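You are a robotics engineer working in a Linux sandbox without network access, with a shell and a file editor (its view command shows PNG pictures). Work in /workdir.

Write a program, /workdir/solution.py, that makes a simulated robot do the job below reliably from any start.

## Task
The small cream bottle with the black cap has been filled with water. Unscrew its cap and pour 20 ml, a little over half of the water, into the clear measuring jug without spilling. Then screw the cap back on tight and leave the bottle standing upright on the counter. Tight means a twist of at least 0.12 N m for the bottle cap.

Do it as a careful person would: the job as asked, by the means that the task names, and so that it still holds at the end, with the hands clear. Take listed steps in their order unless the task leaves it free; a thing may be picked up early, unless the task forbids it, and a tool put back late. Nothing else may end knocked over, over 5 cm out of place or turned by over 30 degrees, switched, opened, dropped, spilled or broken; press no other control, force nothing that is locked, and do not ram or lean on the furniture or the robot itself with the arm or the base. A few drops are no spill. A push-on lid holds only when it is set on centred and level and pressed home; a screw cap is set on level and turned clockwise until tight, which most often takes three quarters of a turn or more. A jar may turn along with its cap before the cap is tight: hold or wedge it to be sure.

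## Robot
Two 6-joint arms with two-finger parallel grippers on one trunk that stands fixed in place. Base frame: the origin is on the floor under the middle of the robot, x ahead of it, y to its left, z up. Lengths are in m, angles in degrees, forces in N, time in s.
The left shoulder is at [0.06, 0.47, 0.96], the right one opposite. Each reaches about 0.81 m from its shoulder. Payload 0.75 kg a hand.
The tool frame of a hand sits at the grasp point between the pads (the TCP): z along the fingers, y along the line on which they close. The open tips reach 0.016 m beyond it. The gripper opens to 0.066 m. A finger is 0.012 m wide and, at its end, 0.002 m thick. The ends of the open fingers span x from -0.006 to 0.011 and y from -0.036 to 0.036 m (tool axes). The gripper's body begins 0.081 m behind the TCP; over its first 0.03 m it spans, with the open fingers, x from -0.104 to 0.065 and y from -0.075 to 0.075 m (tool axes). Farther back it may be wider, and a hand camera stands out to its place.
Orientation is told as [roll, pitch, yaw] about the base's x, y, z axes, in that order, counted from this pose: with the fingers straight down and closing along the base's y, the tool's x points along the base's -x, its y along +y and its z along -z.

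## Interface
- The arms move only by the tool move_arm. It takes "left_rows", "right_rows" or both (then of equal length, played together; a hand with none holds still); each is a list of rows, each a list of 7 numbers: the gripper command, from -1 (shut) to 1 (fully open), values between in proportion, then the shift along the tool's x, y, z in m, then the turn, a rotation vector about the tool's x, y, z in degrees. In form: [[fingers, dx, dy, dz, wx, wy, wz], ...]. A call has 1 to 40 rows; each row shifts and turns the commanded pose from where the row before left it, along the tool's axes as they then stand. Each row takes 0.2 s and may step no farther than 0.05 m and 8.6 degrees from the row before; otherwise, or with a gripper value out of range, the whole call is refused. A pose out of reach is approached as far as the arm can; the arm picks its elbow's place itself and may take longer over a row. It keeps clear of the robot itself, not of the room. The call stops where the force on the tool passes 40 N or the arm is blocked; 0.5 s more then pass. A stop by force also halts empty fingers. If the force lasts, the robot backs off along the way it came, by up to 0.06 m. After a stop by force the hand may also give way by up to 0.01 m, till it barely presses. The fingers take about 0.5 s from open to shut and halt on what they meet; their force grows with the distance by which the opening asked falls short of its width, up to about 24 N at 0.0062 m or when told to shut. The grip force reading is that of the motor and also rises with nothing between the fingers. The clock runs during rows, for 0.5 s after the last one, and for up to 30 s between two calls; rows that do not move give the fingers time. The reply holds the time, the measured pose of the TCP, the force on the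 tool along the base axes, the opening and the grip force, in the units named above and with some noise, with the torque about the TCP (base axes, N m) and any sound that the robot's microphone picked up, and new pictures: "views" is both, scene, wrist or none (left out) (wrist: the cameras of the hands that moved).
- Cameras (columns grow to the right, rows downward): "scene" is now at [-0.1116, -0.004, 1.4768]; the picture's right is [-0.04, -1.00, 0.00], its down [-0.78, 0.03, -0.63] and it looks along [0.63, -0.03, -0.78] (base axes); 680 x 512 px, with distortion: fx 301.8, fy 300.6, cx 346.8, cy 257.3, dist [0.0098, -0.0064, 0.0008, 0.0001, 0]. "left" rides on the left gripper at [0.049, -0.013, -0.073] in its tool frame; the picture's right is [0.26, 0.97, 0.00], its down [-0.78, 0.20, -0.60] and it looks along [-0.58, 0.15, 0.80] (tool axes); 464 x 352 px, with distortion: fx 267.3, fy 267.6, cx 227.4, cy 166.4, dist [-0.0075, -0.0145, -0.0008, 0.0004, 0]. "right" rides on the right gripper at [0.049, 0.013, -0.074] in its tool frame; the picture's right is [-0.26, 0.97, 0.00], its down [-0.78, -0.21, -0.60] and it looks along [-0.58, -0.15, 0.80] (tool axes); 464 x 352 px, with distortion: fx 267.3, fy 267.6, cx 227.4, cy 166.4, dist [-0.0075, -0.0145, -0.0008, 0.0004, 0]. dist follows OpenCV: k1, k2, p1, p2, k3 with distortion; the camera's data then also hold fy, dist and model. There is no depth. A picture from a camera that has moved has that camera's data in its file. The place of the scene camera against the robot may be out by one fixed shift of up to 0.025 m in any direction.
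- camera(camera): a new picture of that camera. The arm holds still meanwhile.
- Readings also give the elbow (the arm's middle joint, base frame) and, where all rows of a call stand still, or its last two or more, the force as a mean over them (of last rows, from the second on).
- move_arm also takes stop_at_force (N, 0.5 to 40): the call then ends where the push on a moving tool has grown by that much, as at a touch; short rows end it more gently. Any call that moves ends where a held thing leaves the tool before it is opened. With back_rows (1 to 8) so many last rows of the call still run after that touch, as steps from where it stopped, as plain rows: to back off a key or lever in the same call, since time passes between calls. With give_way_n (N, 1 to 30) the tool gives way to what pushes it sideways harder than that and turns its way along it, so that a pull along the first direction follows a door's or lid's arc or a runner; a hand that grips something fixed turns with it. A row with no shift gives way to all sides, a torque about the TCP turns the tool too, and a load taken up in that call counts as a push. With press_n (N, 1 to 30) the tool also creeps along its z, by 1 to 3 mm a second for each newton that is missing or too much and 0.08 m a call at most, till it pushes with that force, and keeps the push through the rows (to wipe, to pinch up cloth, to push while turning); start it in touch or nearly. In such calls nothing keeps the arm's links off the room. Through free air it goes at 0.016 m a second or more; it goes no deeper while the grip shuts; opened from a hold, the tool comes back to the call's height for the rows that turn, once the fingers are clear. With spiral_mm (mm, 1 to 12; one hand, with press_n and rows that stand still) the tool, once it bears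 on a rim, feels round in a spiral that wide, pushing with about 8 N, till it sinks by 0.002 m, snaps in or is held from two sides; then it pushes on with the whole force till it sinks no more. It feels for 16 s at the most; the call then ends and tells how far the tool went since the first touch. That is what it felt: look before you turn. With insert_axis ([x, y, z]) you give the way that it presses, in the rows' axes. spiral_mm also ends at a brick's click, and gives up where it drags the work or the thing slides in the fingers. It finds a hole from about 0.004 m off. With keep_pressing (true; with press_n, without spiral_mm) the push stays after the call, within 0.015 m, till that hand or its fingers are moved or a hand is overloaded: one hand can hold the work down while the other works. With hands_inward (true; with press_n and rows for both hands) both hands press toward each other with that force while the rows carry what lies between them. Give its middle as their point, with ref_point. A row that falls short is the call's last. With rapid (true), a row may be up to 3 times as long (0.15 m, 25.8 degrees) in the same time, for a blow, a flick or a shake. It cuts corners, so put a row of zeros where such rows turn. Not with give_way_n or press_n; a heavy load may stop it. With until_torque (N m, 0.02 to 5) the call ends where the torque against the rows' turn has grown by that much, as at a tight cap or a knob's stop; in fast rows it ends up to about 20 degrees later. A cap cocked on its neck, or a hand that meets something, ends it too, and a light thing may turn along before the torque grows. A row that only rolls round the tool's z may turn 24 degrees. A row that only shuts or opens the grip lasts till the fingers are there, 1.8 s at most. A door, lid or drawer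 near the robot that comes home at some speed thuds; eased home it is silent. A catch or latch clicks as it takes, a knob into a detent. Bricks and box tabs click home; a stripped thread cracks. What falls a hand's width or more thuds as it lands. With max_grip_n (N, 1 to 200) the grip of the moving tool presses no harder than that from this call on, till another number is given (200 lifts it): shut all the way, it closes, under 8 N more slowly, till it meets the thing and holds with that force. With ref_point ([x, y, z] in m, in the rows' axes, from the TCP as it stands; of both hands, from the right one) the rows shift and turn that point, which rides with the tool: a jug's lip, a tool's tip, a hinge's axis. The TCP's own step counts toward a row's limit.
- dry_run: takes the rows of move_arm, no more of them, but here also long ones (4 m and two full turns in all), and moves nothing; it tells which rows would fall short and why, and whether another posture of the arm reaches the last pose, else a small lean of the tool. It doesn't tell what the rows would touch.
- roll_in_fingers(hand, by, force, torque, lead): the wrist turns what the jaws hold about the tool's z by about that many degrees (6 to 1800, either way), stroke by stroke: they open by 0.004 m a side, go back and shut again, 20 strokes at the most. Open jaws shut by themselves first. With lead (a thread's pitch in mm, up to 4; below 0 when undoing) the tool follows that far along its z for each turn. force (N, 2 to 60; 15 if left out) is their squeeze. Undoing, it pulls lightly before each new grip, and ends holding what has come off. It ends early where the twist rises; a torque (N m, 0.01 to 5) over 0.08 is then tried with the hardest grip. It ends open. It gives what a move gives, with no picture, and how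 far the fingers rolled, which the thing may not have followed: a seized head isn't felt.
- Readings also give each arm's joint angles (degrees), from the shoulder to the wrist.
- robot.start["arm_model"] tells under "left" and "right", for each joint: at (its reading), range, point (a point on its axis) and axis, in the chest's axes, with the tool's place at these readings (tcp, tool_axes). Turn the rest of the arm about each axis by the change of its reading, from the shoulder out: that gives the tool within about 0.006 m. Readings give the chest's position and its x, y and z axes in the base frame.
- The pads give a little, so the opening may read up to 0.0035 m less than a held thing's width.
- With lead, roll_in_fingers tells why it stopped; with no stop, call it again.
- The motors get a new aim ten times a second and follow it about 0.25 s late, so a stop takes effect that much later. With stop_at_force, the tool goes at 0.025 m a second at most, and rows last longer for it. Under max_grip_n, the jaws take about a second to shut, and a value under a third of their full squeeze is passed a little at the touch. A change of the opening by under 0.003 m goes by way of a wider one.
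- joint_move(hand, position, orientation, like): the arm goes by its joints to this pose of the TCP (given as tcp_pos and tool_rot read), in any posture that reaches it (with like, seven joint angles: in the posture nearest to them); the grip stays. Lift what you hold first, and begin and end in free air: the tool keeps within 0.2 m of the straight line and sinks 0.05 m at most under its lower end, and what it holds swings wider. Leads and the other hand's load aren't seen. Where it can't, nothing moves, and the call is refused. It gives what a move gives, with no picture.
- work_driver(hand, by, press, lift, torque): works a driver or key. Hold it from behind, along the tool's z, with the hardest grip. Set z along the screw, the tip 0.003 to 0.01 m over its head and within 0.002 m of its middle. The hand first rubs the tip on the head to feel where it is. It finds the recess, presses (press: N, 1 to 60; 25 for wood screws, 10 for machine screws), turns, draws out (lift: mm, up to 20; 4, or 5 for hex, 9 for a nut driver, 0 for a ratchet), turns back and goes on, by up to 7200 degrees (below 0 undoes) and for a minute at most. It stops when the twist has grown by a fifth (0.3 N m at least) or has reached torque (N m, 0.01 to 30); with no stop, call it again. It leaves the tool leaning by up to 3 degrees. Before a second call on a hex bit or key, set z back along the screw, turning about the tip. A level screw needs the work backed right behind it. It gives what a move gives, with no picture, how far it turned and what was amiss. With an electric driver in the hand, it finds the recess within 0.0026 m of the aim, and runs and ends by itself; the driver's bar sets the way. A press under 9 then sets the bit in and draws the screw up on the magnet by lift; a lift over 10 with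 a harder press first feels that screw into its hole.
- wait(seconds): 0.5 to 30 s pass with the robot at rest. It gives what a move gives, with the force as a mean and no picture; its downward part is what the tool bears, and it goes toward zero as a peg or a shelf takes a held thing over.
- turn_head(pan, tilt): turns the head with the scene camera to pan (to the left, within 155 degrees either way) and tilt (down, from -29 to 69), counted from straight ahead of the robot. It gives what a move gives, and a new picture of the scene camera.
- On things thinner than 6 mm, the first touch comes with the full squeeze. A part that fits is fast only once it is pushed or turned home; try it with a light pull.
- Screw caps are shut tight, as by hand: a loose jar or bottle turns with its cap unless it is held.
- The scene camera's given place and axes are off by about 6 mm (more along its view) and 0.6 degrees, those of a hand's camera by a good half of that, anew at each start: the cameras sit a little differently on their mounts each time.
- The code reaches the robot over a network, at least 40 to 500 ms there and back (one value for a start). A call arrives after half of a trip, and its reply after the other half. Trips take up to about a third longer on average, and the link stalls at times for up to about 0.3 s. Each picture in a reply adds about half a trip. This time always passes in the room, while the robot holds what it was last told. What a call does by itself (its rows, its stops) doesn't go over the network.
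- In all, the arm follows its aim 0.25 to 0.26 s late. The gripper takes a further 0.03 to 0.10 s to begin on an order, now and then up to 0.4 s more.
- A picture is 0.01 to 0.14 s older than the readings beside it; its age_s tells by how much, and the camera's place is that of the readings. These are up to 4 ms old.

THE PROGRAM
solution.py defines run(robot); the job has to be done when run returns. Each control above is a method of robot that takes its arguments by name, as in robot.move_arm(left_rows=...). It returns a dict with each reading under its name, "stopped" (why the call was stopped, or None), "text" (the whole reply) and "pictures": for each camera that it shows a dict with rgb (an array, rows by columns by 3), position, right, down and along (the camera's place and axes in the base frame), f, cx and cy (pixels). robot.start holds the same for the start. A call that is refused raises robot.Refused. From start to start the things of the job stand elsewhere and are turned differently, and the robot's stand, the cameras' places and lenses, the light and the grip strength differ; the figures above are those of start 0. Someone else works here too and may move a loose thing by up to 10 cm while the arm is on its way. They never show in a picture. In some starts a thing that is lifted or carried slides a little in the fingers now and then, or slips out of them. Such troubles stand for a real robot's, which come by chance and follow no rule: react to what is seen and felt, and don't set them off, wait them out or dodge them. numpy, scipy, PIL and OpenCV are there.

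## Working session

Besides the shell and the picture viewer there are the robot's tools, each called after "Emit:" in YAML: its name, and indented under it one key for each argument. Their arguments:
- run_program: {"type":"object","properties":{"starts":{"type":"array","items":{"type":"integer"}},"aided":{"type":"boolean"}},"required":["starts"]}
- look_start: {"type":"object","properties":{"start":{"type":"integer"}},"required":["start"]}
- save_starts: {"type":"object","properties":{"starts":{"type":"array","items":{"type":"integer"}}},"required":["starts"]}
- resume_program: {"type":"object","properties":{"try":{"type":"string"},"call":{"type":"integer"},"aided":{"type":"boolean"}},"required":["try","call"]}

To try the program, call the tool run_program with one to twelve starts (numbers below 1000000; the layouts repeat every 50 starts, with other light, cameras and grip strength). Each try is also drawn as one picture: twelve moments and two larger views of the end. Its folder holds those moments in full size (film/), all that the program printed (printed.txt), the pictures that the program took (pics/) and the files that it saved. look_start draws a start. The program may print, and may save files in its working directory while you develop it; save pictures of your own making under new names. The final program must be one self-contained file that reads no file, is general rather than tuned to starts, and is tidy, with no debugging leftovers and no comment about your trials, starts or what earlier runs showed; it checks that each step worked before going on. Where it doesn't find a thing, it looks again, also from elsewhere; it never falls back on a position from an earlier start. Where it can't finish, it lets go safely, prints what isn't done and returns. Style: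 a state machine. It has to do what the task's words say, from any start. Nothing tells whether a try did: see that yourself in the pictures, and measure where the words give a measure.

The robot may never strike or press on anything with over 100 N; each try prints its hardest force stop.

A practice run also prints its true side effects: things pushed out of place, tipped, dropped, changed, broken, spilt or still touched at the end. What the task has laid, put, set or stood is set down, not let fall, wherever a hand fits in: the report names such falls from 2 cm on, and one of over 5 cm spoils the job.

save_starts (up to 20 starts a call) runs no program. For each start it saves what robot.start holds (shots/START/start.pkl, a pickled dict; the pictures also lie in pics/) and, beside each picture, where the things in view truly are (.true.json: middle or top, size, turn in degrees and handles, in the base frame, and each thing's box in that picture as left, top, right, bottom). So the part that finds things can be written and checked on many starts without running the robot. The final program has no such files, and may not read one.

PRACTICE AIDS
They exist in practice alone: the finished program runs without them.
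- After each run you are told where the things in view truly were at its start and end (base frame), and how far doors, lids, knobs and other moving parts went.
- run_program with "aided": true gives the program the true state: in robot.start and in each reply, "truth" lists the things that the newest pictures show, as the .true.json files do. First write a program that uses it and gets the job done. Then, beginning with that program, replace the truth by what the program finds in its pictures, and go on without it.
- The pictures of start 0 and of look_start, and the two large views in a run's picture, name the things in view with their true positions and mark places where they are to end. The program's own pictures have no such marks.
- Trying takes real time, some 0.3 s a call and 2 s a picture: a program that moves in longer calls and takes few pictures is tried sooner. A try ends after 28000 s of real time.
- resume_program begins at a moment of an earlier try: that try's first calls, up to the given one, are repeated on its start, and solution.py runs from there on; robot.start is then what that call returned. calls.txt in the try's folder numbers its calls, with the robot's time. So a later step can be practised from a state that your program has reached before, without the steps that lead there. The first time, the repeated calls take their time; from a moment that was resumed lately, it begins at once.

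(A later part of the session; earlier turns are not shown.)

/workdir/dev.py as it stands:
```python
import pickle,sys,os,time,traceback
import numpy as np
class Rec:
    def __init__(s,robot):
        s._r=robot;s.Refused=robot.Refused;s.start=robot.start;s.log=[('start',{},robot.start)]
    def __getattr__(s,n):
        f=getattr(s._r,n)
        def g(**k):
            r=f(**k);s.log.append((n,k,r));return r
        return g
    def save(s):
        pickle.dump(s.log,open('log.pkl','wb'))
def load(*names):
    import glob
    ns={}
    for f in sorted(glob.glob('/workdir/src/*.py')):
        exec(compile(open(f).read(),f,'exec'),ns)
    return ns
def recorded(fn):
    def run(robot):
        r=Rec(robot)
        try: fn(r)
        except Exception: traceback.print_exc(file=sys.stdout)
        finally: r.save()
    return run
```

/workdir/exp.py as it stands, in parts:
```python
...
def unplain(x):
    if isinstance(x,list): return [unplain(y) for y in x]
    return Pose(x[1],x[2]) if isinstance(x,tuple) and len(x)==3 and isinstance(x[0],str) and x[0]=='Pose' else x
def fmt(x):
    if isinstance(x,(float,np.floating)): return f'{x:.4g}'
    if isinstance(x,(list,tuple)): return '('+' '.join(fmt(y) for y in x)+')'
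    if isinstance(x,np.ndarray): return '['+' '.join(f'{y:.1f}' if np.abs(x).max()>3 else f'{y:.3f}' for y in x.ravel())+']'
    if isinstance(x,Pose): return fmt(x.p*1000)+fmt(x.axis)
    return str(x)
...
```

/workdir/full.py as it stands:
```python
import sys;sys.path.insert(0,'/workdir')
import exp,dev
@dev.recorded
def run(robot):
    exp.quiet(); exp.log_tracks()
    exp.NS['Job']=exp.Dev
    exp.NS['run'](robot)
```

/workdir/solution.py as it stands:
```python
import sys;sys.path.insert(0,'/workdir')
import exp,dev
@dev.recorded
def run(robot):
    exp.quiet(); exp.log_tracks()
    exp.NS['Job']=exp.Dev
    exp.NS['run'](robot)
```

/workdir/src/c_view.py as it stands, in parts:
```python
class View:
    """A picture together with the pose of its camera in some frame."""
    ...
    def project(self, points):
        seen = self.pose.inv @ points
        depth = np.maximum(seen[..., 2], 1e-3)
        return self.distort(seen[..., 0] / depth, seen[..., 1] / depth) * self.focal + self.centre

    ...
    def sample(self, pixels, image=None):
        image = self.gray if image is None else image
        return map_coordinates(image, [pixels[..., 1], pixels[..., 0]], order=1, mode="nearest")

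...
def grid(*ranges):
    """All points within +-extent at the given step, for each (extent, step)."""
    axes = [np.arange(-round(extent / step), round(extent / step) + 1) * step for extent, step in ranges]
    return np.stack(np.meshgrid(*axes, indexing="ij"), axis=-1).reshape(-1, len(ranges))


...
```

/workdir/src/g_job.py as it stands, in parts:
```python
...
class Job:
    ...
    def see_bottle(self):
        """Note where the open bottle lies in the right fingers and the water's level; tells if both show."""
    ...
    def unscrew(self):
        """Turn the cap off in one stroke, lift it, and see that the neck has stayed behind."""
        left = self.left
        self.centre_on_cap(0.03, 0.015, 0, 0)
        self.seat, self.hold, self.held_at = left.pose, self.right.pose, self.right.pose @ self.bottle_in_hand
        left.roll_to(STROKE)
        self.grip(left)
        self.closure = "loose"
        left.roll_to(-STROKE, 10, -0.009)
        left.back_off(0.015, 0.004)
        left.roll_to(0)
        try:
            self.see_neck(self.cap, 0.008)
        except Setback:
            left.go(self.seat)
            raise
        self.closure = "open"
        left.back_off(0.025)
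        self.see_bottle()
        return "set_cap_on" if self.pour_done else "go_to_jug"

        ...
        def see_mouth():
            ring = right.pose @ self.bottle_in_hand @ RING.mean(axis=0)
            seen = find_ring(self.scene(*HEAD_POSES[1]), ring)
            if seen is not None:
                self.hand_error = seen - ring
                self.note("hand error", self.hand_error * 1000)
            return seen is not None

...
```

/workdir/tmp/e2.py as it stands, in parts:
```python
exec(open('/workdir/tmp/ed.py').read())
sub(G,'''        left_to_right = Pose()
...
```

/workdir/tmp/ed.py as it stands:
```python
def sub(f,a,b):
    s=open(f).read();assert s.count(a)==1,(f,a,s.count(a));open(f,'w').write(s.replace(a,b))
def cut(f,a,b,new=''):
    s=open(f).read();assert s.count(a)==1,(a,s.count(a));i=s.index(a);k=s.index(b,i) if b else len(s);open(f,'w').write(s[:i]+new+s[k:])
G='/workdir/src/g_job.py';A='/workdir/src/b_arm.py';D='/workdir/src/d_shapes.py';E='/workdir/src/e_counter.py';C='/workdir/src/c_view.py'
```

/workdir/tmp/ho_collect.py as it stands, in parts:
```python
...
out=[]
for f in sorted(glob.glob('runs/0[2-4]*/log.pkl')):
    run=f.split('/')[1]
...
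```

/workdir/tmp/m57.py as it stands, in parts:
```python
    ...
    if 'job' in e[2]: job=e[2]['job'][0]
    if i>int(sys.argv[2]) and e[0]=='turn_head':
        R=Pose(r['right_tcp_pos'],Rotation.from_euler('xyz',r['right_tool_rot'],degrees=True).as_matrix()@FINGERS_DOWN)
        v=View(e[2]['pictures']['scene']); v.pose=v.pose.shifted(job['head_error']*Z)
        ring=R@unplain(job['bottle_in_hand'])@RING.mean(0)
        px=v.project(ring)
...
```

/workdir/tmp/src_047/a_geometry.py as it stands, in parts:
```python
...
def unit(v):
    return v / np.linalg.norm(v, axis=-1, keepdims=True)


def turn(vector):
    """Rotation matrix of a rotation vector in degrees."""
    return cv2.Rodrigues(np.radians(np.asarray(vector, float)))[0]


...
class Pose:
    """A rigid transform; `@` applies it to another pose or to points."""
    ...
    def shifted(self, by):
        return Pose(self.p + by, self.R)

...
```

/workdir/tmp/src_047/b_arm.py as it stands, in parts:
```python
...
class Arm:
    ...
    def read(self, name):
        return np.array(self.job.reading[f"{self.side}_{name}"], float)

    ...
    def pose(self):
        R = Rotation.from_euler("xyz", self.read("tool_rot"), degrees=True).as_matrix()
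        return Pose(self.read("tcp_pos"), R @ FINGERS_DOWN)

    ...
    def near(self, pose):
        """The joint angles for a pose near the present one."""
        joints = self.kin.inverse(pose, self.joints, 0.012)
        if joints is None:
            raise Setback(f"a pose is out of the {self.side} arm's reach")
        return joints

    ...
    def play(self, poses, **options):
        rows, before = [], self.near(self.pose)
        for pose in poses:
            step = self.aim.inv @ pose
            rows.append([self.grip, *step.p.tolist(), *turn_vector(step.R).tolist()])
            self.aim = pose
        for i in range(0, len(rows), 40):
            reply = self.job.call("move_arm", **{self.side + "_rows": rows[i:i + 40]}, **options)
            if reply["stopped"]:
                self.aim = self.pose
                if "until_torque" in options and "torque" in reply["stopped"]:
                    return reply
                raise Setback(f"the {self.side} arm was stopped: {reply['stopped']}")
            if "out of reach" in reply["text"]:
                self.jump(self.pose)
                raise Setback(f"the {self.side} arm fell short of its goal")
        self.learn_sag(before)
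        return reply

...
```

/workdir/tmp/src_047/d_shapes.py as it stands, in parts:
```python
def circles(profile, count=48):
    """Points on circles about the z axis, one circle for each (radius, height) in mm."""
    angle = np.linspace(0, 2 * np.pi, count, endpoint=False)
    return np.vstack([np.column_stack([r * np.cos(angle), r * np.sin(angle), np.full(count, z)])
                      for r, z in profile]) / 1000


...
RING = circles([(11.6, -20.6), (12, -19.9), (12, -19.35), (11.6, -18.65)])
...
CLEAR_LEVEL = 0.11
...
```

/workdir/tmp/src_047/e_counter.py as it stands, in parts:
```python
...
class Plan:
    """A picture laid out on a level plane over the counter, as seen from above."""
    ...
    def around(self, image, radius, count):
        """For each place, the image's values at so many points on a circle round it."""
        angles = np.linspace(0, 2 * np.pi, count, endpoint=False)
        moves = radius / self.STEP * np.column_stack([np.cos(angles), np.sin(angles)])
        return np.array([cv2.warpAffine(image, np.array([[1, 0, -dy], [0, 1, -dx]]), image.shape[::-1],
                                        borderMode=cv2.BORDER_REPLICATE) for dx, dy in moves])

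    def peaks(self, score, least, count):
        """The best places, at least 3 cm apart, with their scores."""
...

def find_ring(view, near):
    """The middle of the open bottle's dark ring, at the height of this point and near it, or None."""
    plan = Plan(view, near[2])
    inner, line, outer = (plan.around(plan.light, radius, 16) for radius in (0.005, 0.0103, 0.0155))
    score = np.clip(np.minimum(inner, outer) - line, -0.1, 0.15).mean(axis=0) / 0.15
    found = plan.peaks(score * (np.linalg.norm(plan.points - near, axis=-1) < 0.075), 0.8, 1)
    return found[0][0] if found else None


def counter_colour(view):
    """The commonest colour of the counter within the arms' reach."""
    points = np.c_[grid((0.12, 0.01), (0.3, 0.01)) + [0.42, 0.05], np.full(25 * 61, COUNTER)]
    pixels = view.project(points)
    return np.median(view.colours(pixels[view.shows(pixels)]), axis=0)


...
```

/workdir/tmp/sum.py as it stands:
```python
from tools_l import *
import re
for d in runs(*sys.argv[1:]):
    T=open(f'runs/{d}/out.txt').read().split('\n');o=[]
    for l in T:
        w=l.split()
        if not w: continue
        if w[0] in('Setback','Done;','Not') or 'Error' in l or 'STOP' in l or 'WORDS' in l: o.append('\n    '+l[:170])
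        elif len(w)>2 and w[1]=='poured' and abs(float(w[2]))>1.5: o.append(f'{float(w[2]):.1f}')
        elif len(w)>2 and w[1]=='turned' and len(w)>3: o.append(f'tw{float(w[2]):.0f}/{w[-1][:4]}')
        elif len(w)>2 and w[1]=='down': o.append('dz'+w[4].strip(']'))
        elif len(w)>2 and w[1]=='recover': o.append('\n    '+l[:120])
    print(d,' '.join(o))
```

View /workdir/tmp/m57.png

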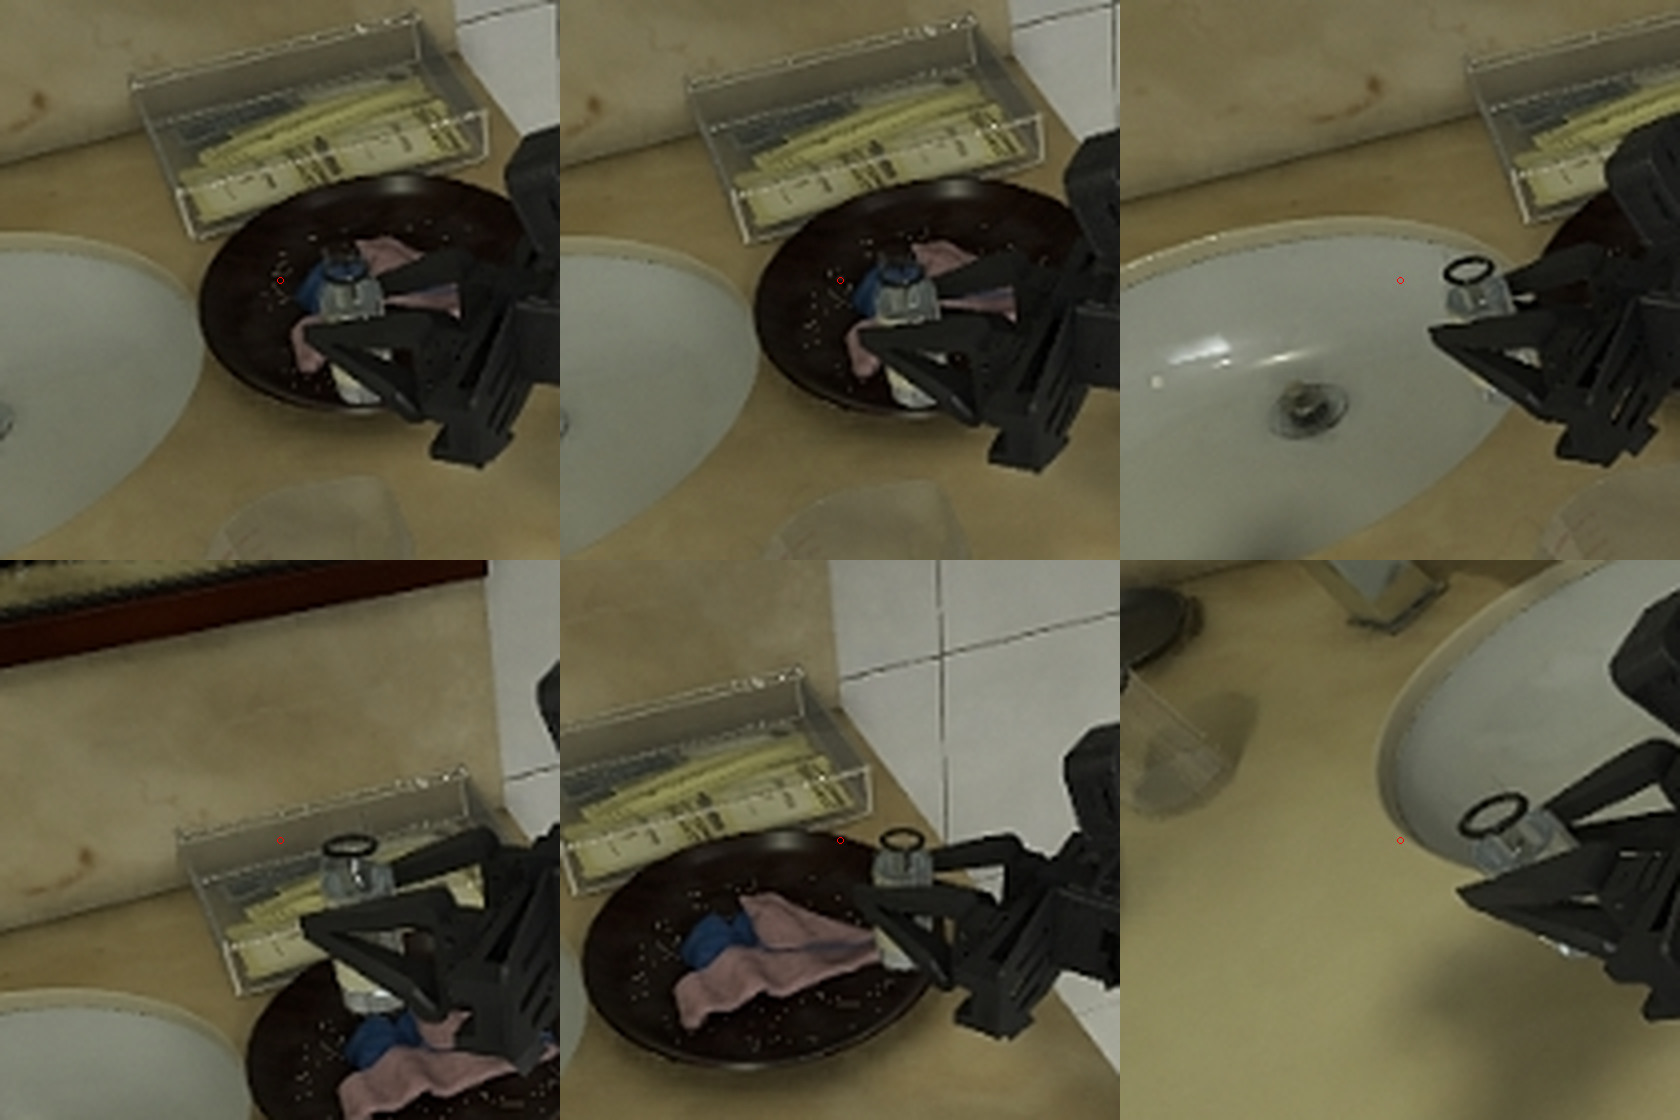

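```bash
cd /workdir && cat > tmp/ring_collect.py <<'E'
import glob,pickle,re,numpy as np
from exp import *
out=[]
for f in sorted(glob.glob('runs/0[2-4]*/log.pkl')):
    run=f.split('/')[1]
    if int(run[:3])<28: continue
    try: txt=open(f.replace('log.pkl','out.txt')).read().split('\n')
    except Exception: continue
    marks={int(l.split()[0]):l.split()[2] for l in txt if ' == ' in l}
    if 'go_to_jug' not in marks.values(): continue
    Lg=pickle.load(open(f,'rb'))
    job=None;r={};state=None;moved=0;n=0
    for i,e in enumerate(Lg):
        r.update(e[2])
        if 'job' in e[2]: job=e[2]['job'][0]
        if state=='go_to_jug' and e[0]=='move_arm' and 'right_rows' in e[1]: moved=1
        if e[0]=='turn_head' and ((state=='go_to_jug' and moved and n<6) or (state=='pour' and n<2)):
            R=Pose(r['right_tcp_pos'],Rotation.from_euler('xyz',r['right_tool_rot'],degrees=True).as_matrix()@FINGERS_DOWN)
            try: b=R@unplain(job['bottle_in_hand']); he=job['head_error']
            except Exception: break
            tr=[t for t in r.get('truth',[]) if 'shower' in t['name']]
            out.append(dict(run=run,i=i,state=state,pic=e[2]['pictures']['scene'],he=he,b=(b.p,b.R),truth=tr[0] if tr else None)); n+=1
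        if i in marks:
            state=marks[i];moved=0
pickle.dump(out,open('tmp/ring.pkl','wb'));print(len(out),len({o['run'] for o in out}))
E
./py tmp/ring_collect.py; cat > tmp/ring_t.py <<'E'
import pickle
from exp import *
D=pickle.load(open('tmp/ring.pkl','rb'))
for o in D:
    v=View(o['pic']);v.pose=v.pose.shifted(o['he']*Z); near=Pose(*o['b'])@RING.mean(0)
    plan=Plan(v,near[2])
    inner, line, outer = (plan.around(plan.light, radius, 16) for radius in (0.005, 0.0103, 0.0155))
    score = np.clip(np.minimum(inner, outer) - line, -0.1, 0.15).mean(axis=0) / 0.15
    f=plan.peaks(score * (np.linalg.norm(plan.points - near, axis=-1) < 0.075), -1, 2)
    print(o['run'],o['i'],o['state'],o['truth'] and o['truth'].get('tilt'),*[f'{s:.2f} {fmt((p-near)[:2]*1000)}' for p,s in f])
E
./py tmp/ring_t.py | awk '{print}' | column -c 200 | head -120
```

```text
154 58bash: column: command not found
Exception ignored on flushing sys.stdout:
BrokenPipeError: [Errno 32] Broken pipe
```

```bash
cd /workdir && ./py tmp/ring_t.py > tmp/ring_t.txt; sort -k5 -n tmp/ring_t.txt | head -50; echo; awk '{print $8}' tmp/ring_t.txt | sort -n | tail -12 | tr '\n' ' '
```

```text
046_start77 93 go_to_jug 3 0.36 [-73.8 5.9] 0.33 [-23.8 43.9]
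048_start120 130 go_to_jug 3 0.38 [-46.9 5.0] 0.36 [69.1 25.0]
048_start57 91 go_to_jug 9 0.38 [-14.8 -22.9] 0.34 [-64.8 -34.9]
046_start77 91 go_to_jug 3 0.39 [-73.7 5.2] 0.38 [-55.7 -44.8]
048_start119 95 go_to_jug 4 0.39 [13.8 30.3] 0.34 [-70.2 0.3]
028_start57 88 go_to_jug 7 0.40 [-39.3 18.7] 0.33 [72.7 16.7]
035_start29 93 go_to_jug None 0.42 [2.2 22.5] 0.41 [-35.8 -27.5]
038_start74 145 pour 5 0.42 [29.6 -26.5] 0.34 [23.6 -68.5]
048_start57 87 go_to_jug 7 0.42 [-23.8 -34.1] 0.41 [10.2 -2.1]
028_start27 95 go_to_jug 4 0.43 [45.7 52.6] 0.36 [-42.3 -45.4]
028_start62 139 go_to_jug 4 0.45 [17.1 -56.2] 0.36 [21.1 -24.2]
042_start79 130 go_to_jug 6 0.45 [26.0 -20.2] 0.35 [50.0 27.8]
048_start57 85 go_to_jug 8 0.45 [-23.8 -34.5] 0.41 [-45.8 19.5]
028_start29 91 go_to_jug 5 0.46 [-9.5 2.2] 0.44 [44.5 -55.8]
028_start29 92 go_to_jug 5 0.46 [22.3 -20.4] 0.38 [-31.7 -36.4]
038_start79 95 go_to_jug 4 0.46 [-45.9 -20.0] 0.40 [10.1 24.0]
046_start79 92 go_to_jug 5 0.46 [34.1 -19.1] 0.42 [-43.9 -3.1]
035_start67 93 go_to_jug None 0.47 [-0.7 18.9] 0.45 [49.3 -37.1]
038_start79 97 go_to_jug 5 0.47 [-20.6 36.8] 0.40 [23.4 -21.2]
048_start117 90 go_to_jug 5 0.47 [-5.3 -17.0] 0.42 [36.7 -31.0]
048_start120 132 go_to_jug 3 0.47 [-44.5 7.1] 0.39 [69.5 25.1]
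046_start79 88 go_to_jug 5 0.48 [-37.3 -23.7] 0.37 [-7.3 48.3]
048_start115 103 go_to_jug 7 0.48 [61.3 -24.3] 0.44 [49.3 31.7]
028_start62 138 go_to_jug 4 0.49 [24.8 -20.8] 0.41 [-33.2 -66.8]
038_start77 101 go_to_jug 2 0.51 [51.4 50.6] 0.50 [-14.6 40.6]
046_start79 90 go_to_jug 5 0.51 [-37.8 -23.7] 0.43 [-11.8 52.3]
035_start29 95 go_to_jug None 0.52 [-37.4 -29.8] 0.43 [62.6 22.2]
048_start117 92 go_to_jug 5 0.52 [-3.0 -17.9] 0.43 [39.0 -29.9]
048_start115 101 go_to_jug 7 0.53 [58.0 -42.0] 0.47 [44.0 34.0]
035_start70 140 go_to_jug None 0.54 [63.9 35.3] 0.43 [-60.1 1.3]
038_start79 93 go_to_jug 4 0.54 [-46.4 -20.4] 0.47 [-12.4 31.6]
048_start119 93 go_to_jug 4 0.54 [65.2 29.9] 0.40 [3.2 31.9]
042_start79 126 go_to_jug 6 0.55 [-43.9 -21.9] 0.47 [-11.9 66.1]
042_start79 128 go_to_jug 6 0.55 [-42.9 -20.8] 0.43 [71.1 -0.8]
038_start77 99 go_to_jug 4 0.57 [-15.4 42.3] 0.54 [52.6 50.3]
028_start61 127 go_to_jug 2 0.59 [-15.8 -11.3] 0.38 [28.2 -27.3]
035_start69 93 go_to_jug None 0.59 [19.9 -14.8] 0.58 [-18.1 -58.8]
035_start70 142 go_to_jug None 0.59 [63.4 34.7] 0.45 [-2.6 40.7]
046_start77 95 go_to_jug 3 0.59 [29.0 -49.0] 0.47 [-55.0 -51.0]
028_start29 89 go_to_jug 4 0.60 [-37.3 -29.7] 0.50 [58.7 30.3]
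028_start57 87 go_to_jug 7 0.61 [4.5 -33.7] 0.43 [-27.5 -49.7]
038_start77 103 go_to_jug 3 0.61 [27.9 -48.0] 0.39 [53.9 2.0]
035_start69 91 go_to_jug None 0.64 [18.8 -14.8] 0.60 [-17.2 -58.8]
035_start67 91 go_to_jug None 0.68 [-1.2 21.9] 0.48 [44.8 -36.1]
028_start55 164 go_to_jug 6 0.69 [-3.7 -19.3] 0.43 [-65.7 10.7]
048_start121 94 go_to_jug 6 0.69 [-9.6 24.6] 0.30 [-61.6 -39.4]
048_start57 93 go_to_jug 7 0.70 [-10.8 -28.9] 0.47 [69.2 5.1]
048_start57 95 go_to_jug 9 0.73 [-2.3 -29.2] 0.42 [-18.3 -71.2]
038_start54 96 pour 6 0.74 [3.5 10.2] 0.45 [-42.5 -9.8]
048_start57 89 go_to_jug 7 0.74 [-5.8 -29.9] 0.32 [-53.8 -27.9]

0.56 0.56 0.56 0.57 0.58 0.58 0.59 0.59 0.59 0.59 0.60 0.62 
```

```bash
cd /workdir && cat > tmp/ring_v.py <<'E'
import pickle,collections,time
from exp import *
D=pickle.load(open('tmp/ring.pkl','rb'))
def scores(view,near,leans,radii=(5,10.3,15.5),top=0.15,step=0.0015,sides=(0,)):
    places=near+grid((0.07,step),(0.07,step),(0,1))
    light=np.log(view.gray+10); across=unit(np.cross(Z,near-view.pose.p)); along=np.cross(across,Z)
    S=[]
    for lean in leans:
      for sd in sides:
        R=turn(lean*across+sd*along)
        inner,line,outer=(view.sample(view.project(places[:,None]+circles([(r,0)],16)@R.T),light) for r in radii)
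        S.append(np.clip(np.minimum(inner,outer)-line,-top*2/3,top).mean(axis=1)/top)
    return places,np.array(S)
variants=dict(base=dict(leans=(0,)),l3=dict(leans=(-10,0,10)),l3b=dict(leans=(-10,0,10),radii=(3,10.3,17)),l3c=dict(leans=(-10,0,10),radii=(0,10.3,17.5)),l3d=dict(leans=(-10,0,10),radii=(3,10.3,17),top=0.25))
res=collections.defaultdict(dict)
for k,o in enumerate(D):
    v=View(o['pic']);v.pose=v.pose.shifted(o['he']*Z); near=Pose(*o['b'])@RING.mean(0)
    for name,kw in variants.items():
        P,S=scores(v,near,**kw); res[name][k]=(P-near,S.max(0).astype(np.float32),S.argmax(0).astype(np.int8))
best={}
for k,o in enumerate(D):
    P,S,_=res['l3'][k]
    if S.max()>best.get(o['run'],(0,))[0]: best[o['run']]=(S.max(),P[S.argmax()])
for name in variants:
    T=[];F=[]
    for k,o in enumerate(D):
        P,S,L=res[name][k]; d=np.linalg.norm(P-best[o['run']][1],axis=1)
        T.append(S[d<0.018].max());F.append(S[d>0.025].max())
    T,F=np.array(T),np.array(F)
    print(name,'false top',np.sort(F)[-5:].round(2),'true>maxfalse+.05:',np.mean(T>F.max()+.05).round(2),'>.8',np.mean(T>.8).round(2),'57:',[round(float(T[k]),2) for k,o in enumerate(D) if o['run']=='048_start57'])
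E
time ./py tmp/ring_v.py
```

```text
base false top [0.58 0.58 0.59 0.61 0.7 ] true>maxfalse+.05: 0.71 >.8 0.66 57: [0.44, 0.42, 0.79, 0.38, 0.99, 0.84]
l3 false top [0.66 0.7  0.71 0.72 0.74] true>maxfalse+.05: 0.71 >.8 0.69 57: [0.75, 0.75, 1.0, 1.0, 0.99, 1.0]
l3b false top [0.8  0.8  0.8  0.8  0.81] true>maxfalse+.05: 0.69 >.8 0.71 57: [0.59, 0.69, 1.0, 1.0, 0.94, 1.0]
l3c false top [0.86 0.88 0.88 0.91 0.91] true>maxfalse+.05: 0.65 >.8 0.75 57: [0.58, 0.6, 1.0, 1.0, 0.95, 1.0]
l3d false top [0.65 0.66 0.67 0.67 0.73] true>maxfalse+.05: 0.73 >.8 0.69 57: [0.52, 0.56, 1.0, 1.0, 0.94, 1.0]
real	3m2.168s
user	2m14.091s
sys	0m48.227s
```

```bash
cd /workdir && for f in runs/03[5-9]*/out.txt runs/04*/out.txt; do grep -m1 " poured " $f | awk -v f=$f '{if ($2=="poured") printf "%.1f ", $3}'; done; echo; sed -n '/== come_back/,/== screw_on/p' runs/048_start115/out.txt | head -80; grep -n "def go_to_jug" -A36 src/g_job.py
```

```text
0.0 0.1 -0.1 -0.5 -0.4 -0.8 -1.3 0.8 -0.6 0.0 0.5 -0.1 -0.3 -1.0 -0.1 0.0 -0.9 -0.3 -0.3 0.5 -0.1 -0.4 0.0 0.5 -0.6 0.1 0.6 0.0 -0.6 0.2 -1.1 -0.2 -0.7 -0.4 1.2 0.0 0.1 -0.1 
135 == come_back t 258.0 ([0.425 -0.219 1.027] 8 126)
137 level 26.6 1.096 [-39.5 0.0 -2.5][-1.000 0.017 0.010] 0.84 0.0261
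140 == set_cap_on t 271.5 ([0.290 0.187 1.083] 4 161)
150 own [-0.862 0.317 2.244][-0.008 0.002 -1.000]
150 neck [-0.2 1.2 -44.1][0.005 0.006 1.000] 0.6667
160 own [-0.901 0.320 2.280][-0.008 -0.001 -1.000]
160 neck [-0.9 1.3 -30.9][0.006 0.007 1.000] 0.7692
165 own [-0.969 0.314 2.368][-0.009 -0.005 -1.000]
165 neck [0.7 -0.1 -17.7][0.006 0.009 1.000] 0.8478
169 own [-0.985 0.283 2.377][-0.010 -0.010 -1.000]
169 neck [-0.0 -1.0 -18.8][0.011 0.014 1.000] 0.8444
182 entered 1.8
188 own [-1.002 0.254 2.363][-0.010 -0.009 -1.000]
188 neck [-0.1 0.6 -22.9][0.011 0.012 1.000] 0.8
198 own [-1.007 0.282 2.392][-0.009 -0.011 -1.000]
198 neck [-0.1 -0.9 -19.1][0.016 0.009 1.000] 0.8298
205 entered 1.3
215 own [-0.949 0.262 2.318][-0.009 -0.015 -1.000]
215 neck [0.4 -0.8 -19.9][0.012 0.029 0.999] 0.8667
218 own [-1.033 0.211 2.392][-0.010 -0.017 -1.000]
218 neck [0.2 -0.3 -15.5][0.007 0.031 1.000] 0.881
230 entered 4.8
235 own [-1.476 0.262 2.837][-0.009 -0.019 -1.000]
235 neck [0.8 -2.4 -14.1][0.018 0.019 1.000] 0.9688
242 own [-1.164 0.205 2.454][-0.007 -0.019 -1.000]
242 neck [-2.6 0.3 -17.3][0.016 0.020 1.000] 0.8367
255 entered -0.4
265 own [-1.095 0.191 2.359][-0.005 -0.020 -1.000]
265 neck [-0.4 0.5 -20.6][0.025 0.012 1.000] 0.7925
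269 own [-1.278 0.229 2.613][-0.003 -0.019 -1.000]
269 neck [-0.3 -1.2 -18.7][0.017 0.015 1.000] 0.8636
282 entered 0.4
287 own [-1.144 0.203 2.458][-0.001 -0.019 -1.000]
287 neck [-1.6 0.6 -20.7][0.020 0.019 1.000] 0.8
293 own [-1.190 0.235 2.532][-0.000 -0.020 -1.000]
293 neck [0.0 0.4 -18.0][0.027 0.007 1.000] 0.7959
306 entered 0.5
Setback in set_cap_on: the cap does not go over the neck.
306 == recover t 474.4 ([0.291 0.188 1.067] 4 162)
308 recover True True t 477.2 ([0.291 0.188 1.066] 4 162)
310 == come_back t 480.9 ([0.292 0.187 1.067] 8 162)
312 level 27.2 1.506 [-39.1 0.1 -4.5][-0.999 0.006 -0.031] 0.96 0.0261
316 == set_cap_on t 490.2 ([0.291 0.189 1.084] 2 161)
323 own [-1.2 0.2 4.1][0.005 -0.017 -1.000]
323 neck [2.9 -0.5 -39.8][0.021 0.017 1.000] 0.7692
330 own [-1.2 0.2 4.1][0.010 -0.012 -1.000]
330 neck [-1.6 1.4 -29.7][0.034 -0.011 0.999] 0.7576
340 own [-0.9 0.2 3.8][0.014 -0.014 -1.000]
340 neck [-1.3 1.1 -18.9][0.024 -0.000 1.000] 0.8077
346 own [-0.9 0.1 3.7][0.017 -0.016 -1.000]
346 neck [-1.2 0.2 -18.8][0.038 -0.005 0.999] 0.84
357 entered 8.6
358 neck [1.2 -0.9 -5.7][0.033 -0.002 0.999] 0.8182
362 neck [0.6 -0.6 -3.4][0.037 -0.007 0.999] 0.8182
362 == screw_on t 543.5 ([0.294 0.188 1.081] 2 161)
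408:    def go_to_jug(self):
409-        """Bring the bottle near the jug, and see with the head's camera where it truly is."""
410-        left, right = self.left, self.right
411-
412-        def see_mouth():
413-            ring = right.pose @ self.bottle_in_hand @ RING.mean(axis=0)
414-            seen = find_ring(self.scene(*HEAD_POSES[1]), ring)
415-            if seen is not None:
416-                self.hand_error = seen - ring
417-                self.note("hand error", self.hand_error * 1000)
418-            return seen is not None
419-
420-        left.sweep(left.facing(HAND_OVER + [-0.03, 0.2, 0.04], 0), 0.025)
421-        self.see_jug(HEAD_POSES[:2])
422-        right.sweep(self.pouring_pose().shifted(0.02 * Z), 0.025)
423-        self.look_about(see_mouth, "the head's camera does not see the bottle's mouth")
424-        return "measure"
425-
426-    def measure(self):
427-        """Read the level in the upright bottle, and choose how far to tip it next."""
428-        self.look_about(self.see_bottle, "the water's level cannot be read")
429-        before, self.poured = self.poured, ML_PER_M * (self.full - self.level)
430-        self.note("poured", self.poured)
431-        missing = WANTED_ML - self.poured
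432-        self.pour_done = missing < 0.5
433-        if self.pour_done:
434-            return "come_back"
435-        if self.tilt > LAST_TILT:
436-            raise Setback("the water does not run")
437-        self.deeper = np.clip((0.8 * missing - 0.25 * (self.poured - before)) / ML_PER_DEGREE, 0.2, TILT_STEP)
438-        return "pour"
439-
440-    def pour(self):
441-        """Make sure that the mouth comes over the jug, which may have been moved, and pour a little."""
442-        right = self.right
443-        for _ in range(4):
444-            goal = self.pouring_pose()
```

```bash
cd /workdir && cat > tmp/full_ref.py <<'E'
import glob,numpy as np
R=[]
for f in sorted(glob.glob('runs/0[34]*/out.txt')):
    p=[float(l.split()[2]) for l in open(f) if len(l.split())>2 and l.split()[1]=='poured']
    if len(p)>2 and int(f[5:8])>=35: R.append(p[:3]); print(f[5:-8],np.round(p[:3],1),end=' | ')
R=np.array(R);k=np.abs(R[:,1]-R[:,0])<1.6
print('\n',k.sum(),'hold ref',R[k,1].mean(),R[k,1].std(),'jug ref',(R[k,1]-R[k,0]).mean(),(R[k,1]-R[k,0]).std())
E
./py tmp/full_ref.py
```

```text
035_start29 [ 0.   5.6 13. ] | 035_start53 [ 0.1  3.8 10.9] | 035_start55 [-0.1  0.3  1. ] | 035_start56 [-0.5  3.3 10. ] | 035_start67 [-0.4  4.8 10. ] | 035_start68 [-0.8 -0.5  1.3] | 035_start69 [-1.3 -1.3  1.6] | 035_start70 [0.8 3.5 9.1] | 038_start50 [-0.6 -0.1  3.4] | 038_start51 [0.  2.2 7.1] | 038_start52 [0.5 0.6 3.5] | 038_start54 [-0.1  0.   0.6] | 038_start72 [-0.3  0.6  4.4] | 038_start73 [-1.   1.9  7.2] | 038_start74 [-0.1  0.6  4.7] | 038_start75 [0.  0.4 3.5] | 038_start76 [-0.9  3.3  8.4] | 038_start77 [-0.3  0.5  4.6] | 038_start78 [-0.3  0.3  4.8] | 038_start79 [ 0.5  4.7 11.8] | 042_start51 [-0.1 -0.3 -0.1] | 046_start50 [-0.4 -0.3  2.9] | 046_start51 [0.  1.4 6. ] |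 046_start52 [0.5 0.6 2.7] | 046_start76 [-0.6  3.9 10.8] | 046_start77 [0.1 0.3 3. ] | 046_start79 [ 0.6  6.  13.4] | 048_start113 [ 0.   4.3 11.4] | 048_start114 [-0.6  0.7  6. ] | 048_start115 [ 0.2  8.4 16.4] | 048_start116 [-1.1  4.2 11.4] | 048_start117 [-0.2  3.8  9.9] | 048_start118 [-0.7 -0.7  0.6] | 048_start119 [-0.4 -0.5  2.5] | 048_start120 [1.2 3.6 9.6] | 048_start121 [ 0.   4.8 11.4] | 048_start28 [0.1 1.4 5.7] | 048_start78 [-0.1  0.9  5.7] | 
 21 hold ref 0.23296666666666666 0.6518542397202536 jug ref 0.46590476190476193 0.4694936446409862
```

```bash
cd /workdir && cat > tmp/e3.py <<'E'
exec(open('/workdir/tmp/ed.py').read())
cut(E,'def find_ring(view, near):','def counter_colour','''def find_ring(view, near):
    """The middle of the open bottle's dark ring, at the height of this point and near it, or None."""
    places, light = near + grid((0.072, 0.0012), (0.072, 0.0012), (0, 1)), np.log(view.gray + 10)
    across, scores = unit(np.cross(Z, near - view.pose.p)), []
    for lean in (-12, -6, 0, 6, 12):
        rims = [circles([(radius, 0)], 16) @ turn(lean * across).T for radius in (5, 10.3, 15.5)]
        inner, line, outer = (view.sample(view.project(places[:, None] + rim), light) for rim in rims)
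        scores.append(np.clip(np.minimum(inner, outer) - line, -0.1, 0.15).mean(axis=1) / 0.15)
    score = np.max(scores, axis=0)
    return places[score.argmax()] if score.max() > 0.87 else None


''')
sub(G,'''        def see_mouth():
''','''        def see_mouth():
            self.see_bottle()
''')
E
./py tmp/e3.py; grep -n "def see_bottle" -A22 src/g_job.py; cat > tmp/ring_c.py <<'E'
import pickle,collections,time
from exp import *
D=pickle.load(open('tmp/ring.pkl','rb'));R=collections.defaultdict(list);t=time.time()
for o in D:
    v=View(o['pic']);v.pose=v.pose.shifted(o['he']*Z); near=Pose(*o['b'])@RING.mean(0)
    s=find_ring(v,near); R[o['run']].append(None if s is None else (s-near)[:2]*1000)
print((time.time()-t)/len(D))
for r,v in R.items():
    f=np.array([x for x in v if x is not None])
    if len(f)==0 or np.ptp(f,axis=0).max()>10: print(r,[None if x is None else x.round() for x in v])
print(np.mean([x is not None for v in R.values() for x in v]))
E
./py tmp/ring_c.py
```

```text
121:    def see_bottle(self):
122-        """Note where the open bottle lies in the right fingers and the water's level; tells if both show."""
123-        view = self.right.look()
124-        bounds = (0.054, 0.064) if self.full is None else (0.013, min(0.064, self.level + 0.004))
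125-        for reach in (0.012, 0.002):
126-            pose, share = fit_open_bottle(view, self.bottle_in_hand.p, self.level, reach)
127-            if share > 0.5:
128-                self.bottle_in_hand = pose
129-            level, clearness = find_level(view, self.bottle_in_hand, *bounds)
130-            if clearness > CLEAR_LEVEL:
131-                self.level = level
132-        self.note("level", level * 1000, clearness, pose, share, self.right.gap)
133-        if share > 0.5 and clearness > CLEAR_LEVEL:
134-            self.full = self.full or self.level
135-            return True
136-        return False
137-
138-    def look_about(self, look, failure):
139-        """Repeat a look till it works, with the bottle in other places where glare or the arm spoils it."""
140-        if look():
141-            return
142-        over_jug = self.pouring_pose().p
143-        for aside in ((0, 0, 0.02), (0.03, 0.1, 0.02), (0, 0, 0.12), (0.03, -0.1, 0.02), self.hold.p - over_jug):
0.7351723677152163
028_start29 [array([-13.,  28.]), None, None, None, array([-24.,  29.]), array([-28.,  22.])]
048_start121 [None, None]
048_start57 [None, None, array([ -6., -31.]), array([-13., -24.]), array([-10., -28.]), array([ -2., -30.])]
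0.6883116883116883
```

```bash
cd /workdir && cat > tmp/ring_d.py <<'E'
import pickle,collections,time
from exp import *
D=pickle.load(open('tmp/ring.pkl','rb'));out=[]
for o in D:
    view=View(o['pic']);view.pose=view.pose.shifted(o['he']*Z); near=Pose(*o['b'])@RING.mean(0)
    places, light = near + grid((0.072, 0.0012), (0.072, 0.0012), (0, 1)), np.log(view.gray + 10)
    across, scores = unit(np.cross(Z, near - view.pose.p)), []
    for lean in (-12, -6, 0, 6, 12):
        rims = [circles([(radius, 0)], 16) @ turn(lean * across).T for radius in (5, 10.3, 15.5)]
        inner, line, outer = (view.sample(view.project(places[:, None] + rim), light) for rim in rims)
        scores.append(np.clip(np.minimum(inner, outer) - line, -0.1, 0.15).mean(axis=1) / 0.15)
    out.append((o['run'],places-near,np.max(scores,axis=0)))
best={}
for r,P,S in out:
    if S.max()>best.get(r,(0,))[0]: best[r]=(S.max(),P[S.argmax()])
T=[];F=[]
for r,P,S in out:
    d=np.linalg.norm(P-best[r][1],axis=1);T.append(S[d<0.018].max());F.append(S[d>0.025].max())
print('true',np.sort(T).round(2)[20:70]);print('false',np.sort(F).round(2)[-15:])
E
./py tmp/ring_d.py
```

```text
true [0.48 0.48 0.48 0.49 0.51 0.52 0.54 0.56 0.57 0.61 0.62 0.62 0.62 0.64 0.67 0.67 0.7  0.76 0.76 0.77 0.78 0.79 0.79 0.81 0.83 0.84 0.86 0.86 0.87 0.88 0.89 0.9  0.9  0.9  0.94 0.97 0.98 0.99 0.99
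 0.99 1.   1.   1.   1.   1.   1.   1.   1.   1.   1.  ]
false [0.6  0.61 0.61 0.62 0.62 0.62 0.62 0.62 0.63 0.67 0.72 0.75 0.75 0.76 0.78]
```

```bash
cd /workdir && cat > tmp/e4.py <<'E'
exec(open('/workdir/tmp/ed.py').read())
sub(E,'score.max() > 0.87','score.max() > 0.85')
sub(G,'''        if share > 0.5 and clearness > CLEAR_LEVEL:
            self.full = self.full or self.level
            return True
        return False
''','''        return share > 0.5 and clearness > CLEAR_LEVEL
''')
sub(G,'''        before, self.poured = self.poured,''','''        self.full = self.full or self.level
        before, self.poured = self.poured,''')
E
./py tmp/e4.py; cp full.py solution.py
```

```text
(no output)
```

Emit:
run_program:
  starts: [57,122,123,124,125,126,127,128,129,150,151,152]
  aided: true

```text
start 57: the program ran to its end; ended at 521 s after 309 calls; force stops 0; side effects: none; picture: runs/049_start57/film.png
truly, at the start (base frame, m): shower gel bottle middle [0.363, 0.174, 0.845], turned 95.0 degrees; measuring jug middle [0.285, -0.038, 0.872], turned 127.0 degrees; bottle cap middle [0.363, 0.174, 0.886], turned 95.0 degrees
truly, at the end (base frame, m): shower gel bottle middle [0.361, 0.173, 0.845], turned 155.0 degrees; measuring jug middle [0.285, -0.038, 0.872], turned 127.0 degrees; bottle cap middle [0.361, 0.173, 0.886], turned 52.0 degrees

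start 122: the program ran to its end; ended at 539 s after 283 calls; force stops 0; side effects: none; picture: runs/049_start122/film.png
truly, at the start (base frame, m): shower gel bottle middle [0.297, 0.176, 0.845], turned 54.0 degrees; measuring jug middle [0.389, 0.007, 0.872], turned -72.0 degrees; bottle cap middle [0.297, 0.176, 0.886], turned 54.0 degrees
truly, at the end (base frame, m): shower gel bottle middle [0.301, 0.215, 0.845], turned 161.0 degrees; measuring jug middle [0.389, 0.007, 0.872], turned -72.0 degrees; bottle cap middle [0.301, 0.215, 0.886], turned 56.0 degrees; cleaning cloth middle [0.686, -0.245, 0.818]

start 123: the program ran to its end; ended at 464 s after 276 calls; force stops 0; side effects: none; picture: runs/049_start123/film.png
truly, at the start (base frame, m): shower gel bottle middle [0.357, 0.128, 0.845], turned -37.0 degrees; measuring jug middle [0.535, -0.054, 0.872], turned -167.0 degrees; bottle cap middle [0.357, 0.128, 0.886], turned -37.0 degrees
truly, at the end (base frame, m): shower gel bottle middle [0.355, 0.127, 0.845], turned 160.0 degrees; measuring jug middle [0.535, -0.054, 0.872], turned -167.0 degrees; bottle cap middle [0.355, 0.127, 0.886], turned 59.0 degrees; cleaning cloth middle [0.736, -0.295, 0.818]

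start 124: the program ran to its end; ended at 620 s after 361 calls; force stops 0; side effects: none; picture: runs/049_start124/film.png
truly, at the start (base frame, m): shower gel bottle middle [0.469, 0.065, 0.845], turned 16.0 degrees; measuring jug middle [0.403, -0.134, 0.872], turned 115.0 degrees; bottle cap middle [0.469, 0.065, 0.886], turned 16.0 degrees
truly, at the end (base frame, m): shower gel bottle middle [0.456, 0.113, 0.845], turned 157.0 degrees; measuring jug middle [0.403, -0.134, 0.872], turned 115.0 degrees
truly, parts that move: basin stopper slides from 0 (shut) to 13 (open) mm: 13 at the start, 13 to 13 on the way, 13 at the end

start 125: the program ran to its end; ended at 478 s after 276 calls; force stops 0; side effects: none; picture: runs/049_start125/film.png
truly, at the start (base frame, m): shower gel bottle middle [0.513, 0.19, 0.845], turned 85.0 degrees; measuring jug middle [0.421, -0.003, 0.872], turned 28.0 degrees; bottle cap middle [0.513, 0.19, 0.886], turned 85.0 degrees
truly, at the end (base frame, m): shower gel bottle middle [0.487, 0.2, 0.845], turned 169.0 degrees; measuring jug middle [0.421, -0.003, 0.872], turned 28.0 degrees; bottle cap middle [0.487, 0.2, 0.886], turned 67.0 degrees
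truly, parts that move: basin stopper slides from 0 (shut) to 13 (open) mm: 13 at the start, 13 to 13 on the way, 13 at the end

start 126: the program ran to its end; ended at 506 s after 301 calls; force stops 0; side effects: none; picture: runs/049_start126/film.png
truly, at the start (base frame, m): shower gel bottle middle [0.318, 0.28, 0.845], turned -17.0 degrees; measuring jug middle [0.407, -0.216, 0.872], turned -61.0 degrees; bottle cap middle [0.318, 0.28, 0.886], turned -17.0 degrees
truly, at the end (base frame, m): shower gel bottle middle [0.316, 0.281, 0.845], turned 176.0 degrees; measuring jug middle [0.407, -0.216, 0.872], turned -61.0 degrees; bottle cap middle [0.316, 0.281, 0.886], turned 72.0 degrees; cleaning cloth middle [0.686, -0.245, 0.818]; round tray middle [0.692, -0.245, 0.815], turned -90.0 degrees

start 127: the program ran to its end; ended at 502 s after 294 calls; force stops 0; side effects: none; picture: runs/049_start127/film.png
truly, at the start (base frame, m): shower gel bottle middle [0.504, 0.249, 0.845], turned 142.0 degrees; measuring jug middle [0.419, -0.157, 0.872], turned 24.0 degrees; bottle cap middle [0.504, 0.249, 0.886], turned 142.0 degrees
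truly, at the end (base frame, m): shower gel bottle middle [0.517, 0.194, 0.845], turned -179.0 degrees; measuring jug middle [0.419, -0.157, 0.872], turned 24.0 degrees; bottle cap middle [0.517, 0.194, 0.886], turned 83.0 degrees
truly, parts that move: towel ring turns from 0 (shut) to 100 (open) degrees: 0 at the start, 0 to 0 on the way, 0 at the end

start 128: the program ran to its end; ended at 538 s after 322 calls; force stops 0; side effects: none; picture: runs/049_start128/film.png
truly, at the start (base frame, m): shower gel bottle middle [0.508, 0.092, 0.845], turned -67.0 degrees; measuring jug middle [0.46, -0.133, 0.872], turned -114.0 degrees; bottle cap middle [0.508, 0.092, 0.886], turned -67.0 degrees
truly, at the end (base frame, m): shower gel bottle middle [0.475, 0.125, 0.845], turned 162.0 degrees; measuring jug middle [0.46, -0.133, 0.872], turned -114.0 degrees; cleaning cloth middle [0.736, -0.295, 0.818]

start 129: the program ran to its end; ended at 520 s after 259 calls; force stops 0; side effects: none; picture: runs/049_start129/film.png
truly, at the start (base frame, m): shower gel bottle middle [0.446, 0.226, 0.845], turned -101.0 degrees; measuring jug middle [0.363, -0.162, 0.872], turned -107.0 degrees; bottle cap middle [0.446, 0.226, 0.886], turned -101.0 degrees
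truly, at the end (base frame, m): shower gel bottle middle [0.456, 0.216, 0.845], turned 176.0 degrees; measuring jug middle [0.363, -0.162, 0.872], turned -107.0 degrees; bottle cap middle [0.456, 0.216, 0.886], turned 74.0 degrees
truly, parts that move: towel ring turns from 0 (shut) to 100 (open) degrees: 0 at the start, 0 to 0 on the way, 0 at the end

start 150: the program ran to its end; ended at 501 s after 265 calls; force stops 0; side effects: none; picture: runs/049_start150/film.png
truly, at the start (base frame, m): shower gel bottle middle [0.241, 0.228, 0.845], turned 97.0 degrees; measuring jug middle [0.298, -0.219, 0.872], turned 107.0 degrees; bottle cap middle [0.241, 0.228, 0.886], turned 97.0 degrees
truly, at the end (base frame, m): shower gel bottle middle [0.272, 0.227, 0.845], turned 149.0 degrees; measuring jug middle [0.298, -0.219, 0.872], turned 107.0 degrees; bottle cap middle [0.272, 0.227, 0.886], turned 46.0 degrees; cleaning cloth middle [0.636, -0.245, 0.818]; round tray middle [0.642, -0.245, 0.815], turned -90.0 degrees
truly, parts that move: towel ring turns from 0 (shut) to 100 (open) degrees: 0 at the start, 0 to 0 on the way, 0 at the end

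start 151: the program ran to its end; ended at 527 s after 265 calls; force stops 0; side effects: none; picture: runs/049_start151/film.png
truly, at the start (base frame, m): shower gel bottle middle [0.475, 0.162, 0.845], turned -165.0 degrees; measuring jug middle [0.378, -0.26, 0.872], turned 55.0 degrees; bottle cap middle [0.475, 0.162, 0.886], turned -165.0 degrees
truly, at the end (base frame, m): shower gel bottle middle [0.488, 0.152, 0.845], turned -175.0 degrees; measuring jug middle [0.378, -0.26, 0.872], turned 55.0 degrees; cleaning cloth middle [0.686, -0.295, 0.818]; round tray middle [0.692, -0.295, 0.815], turned -90.0 degrees
truly, parts that move: basin stopper slides from 0 (shut) to 13 (open) mm: 13 at the start, 13 to 13 on the way, 13 at the end

start 152: the program ran to its end; ended at 520 s after 281 calls; force stops 0; side effects: none; picture: runs/049_start152/film.png
truly, at the start (base frame, m): shower gel bottle middle [0.311, 0.356, 0.845], turned -132.0 degrees; measuring jug middle [0.398, -0.151, 0.872], turned 75.0 degrees; bottle cap middle [0.311, 0.356, 0.886], turned -132.0 degrees
truly, at the end (base frame, m): shower gel bottle middle [0.325, 0.341, 0.845], turned 171.0 degrees; measuring jug middle [0.398, -0.151, 0.872], turned 75.0 degrees; bottle cap middle [0.325, 0.341, 0.886], turned 71.0 degrees
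truly, parts that move: towel ring turns from 0 (shut) to 100 (open) degrees: 0 at the start, 0 to 0 on the way, 0 at the end
```

```bash
cd /workdir && ./py tmp/sum.py 049
```

```text
049_start57 3.4 9.0 16.8 19.2 20.4 tw-44/0.32 dz-7.8 
    Done; about 20 ml were poured.
049_start122 3.2 10.7 16.4 18.4 19.8 tw-39/0.28 dz-6.9 
    Done; about 20 ml were poured.
049_start123 2.0 6.7 14.9 17.9 19.7 tw-46/0.29 dz-7.7 
    Done; about 20 ml were poured.
049_start124 4.1 11.0 16.9 19.1 20.3 tw-30/0.36 dz21.0 
    Done; about 20 ml were poured.
049_start125 4.1 11.2 16.4 19.3 20.2 tw-24/0.34 dz-5.9 
    Done; about 20 ml were poured.
049_start126 5.3 12.2 16.4 19.3 20.7 tw-43/0.34 dz-6.8 
    Done; about 21 ml were poured.
049_start127 3.2 9.2 16.0 19.1 20.6 tw-38/0.31 dz-5.7 
    Done; about 21 ml were poured.
049_start128 5.2 11.9 17.4 19.1 20.4 tw-19/0.34 dz-6.4 
    Done; about 20 ml were poured.
049_start129 4.4 11.2 17.5 19.1 20.7 tw-45/0.28 dz-4.6 
    Done; about 21 ml were poured.
049_start150 3.4 8.5 17.2 18.5 20.8 tw-44/0.30 dz-6.9 
    Done; about 21 ml were poured.
049_start151 3.4 9.0 16.6 19.0 20.2 tw-39/0.29 dz-5.9 
    Done; about 20 ml were poured.
049_start152 2.8 8.4 15.9 18.7 20.1 tw-52/0.29 dz-4.6 
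    Done; about 20 ml were poured.
```

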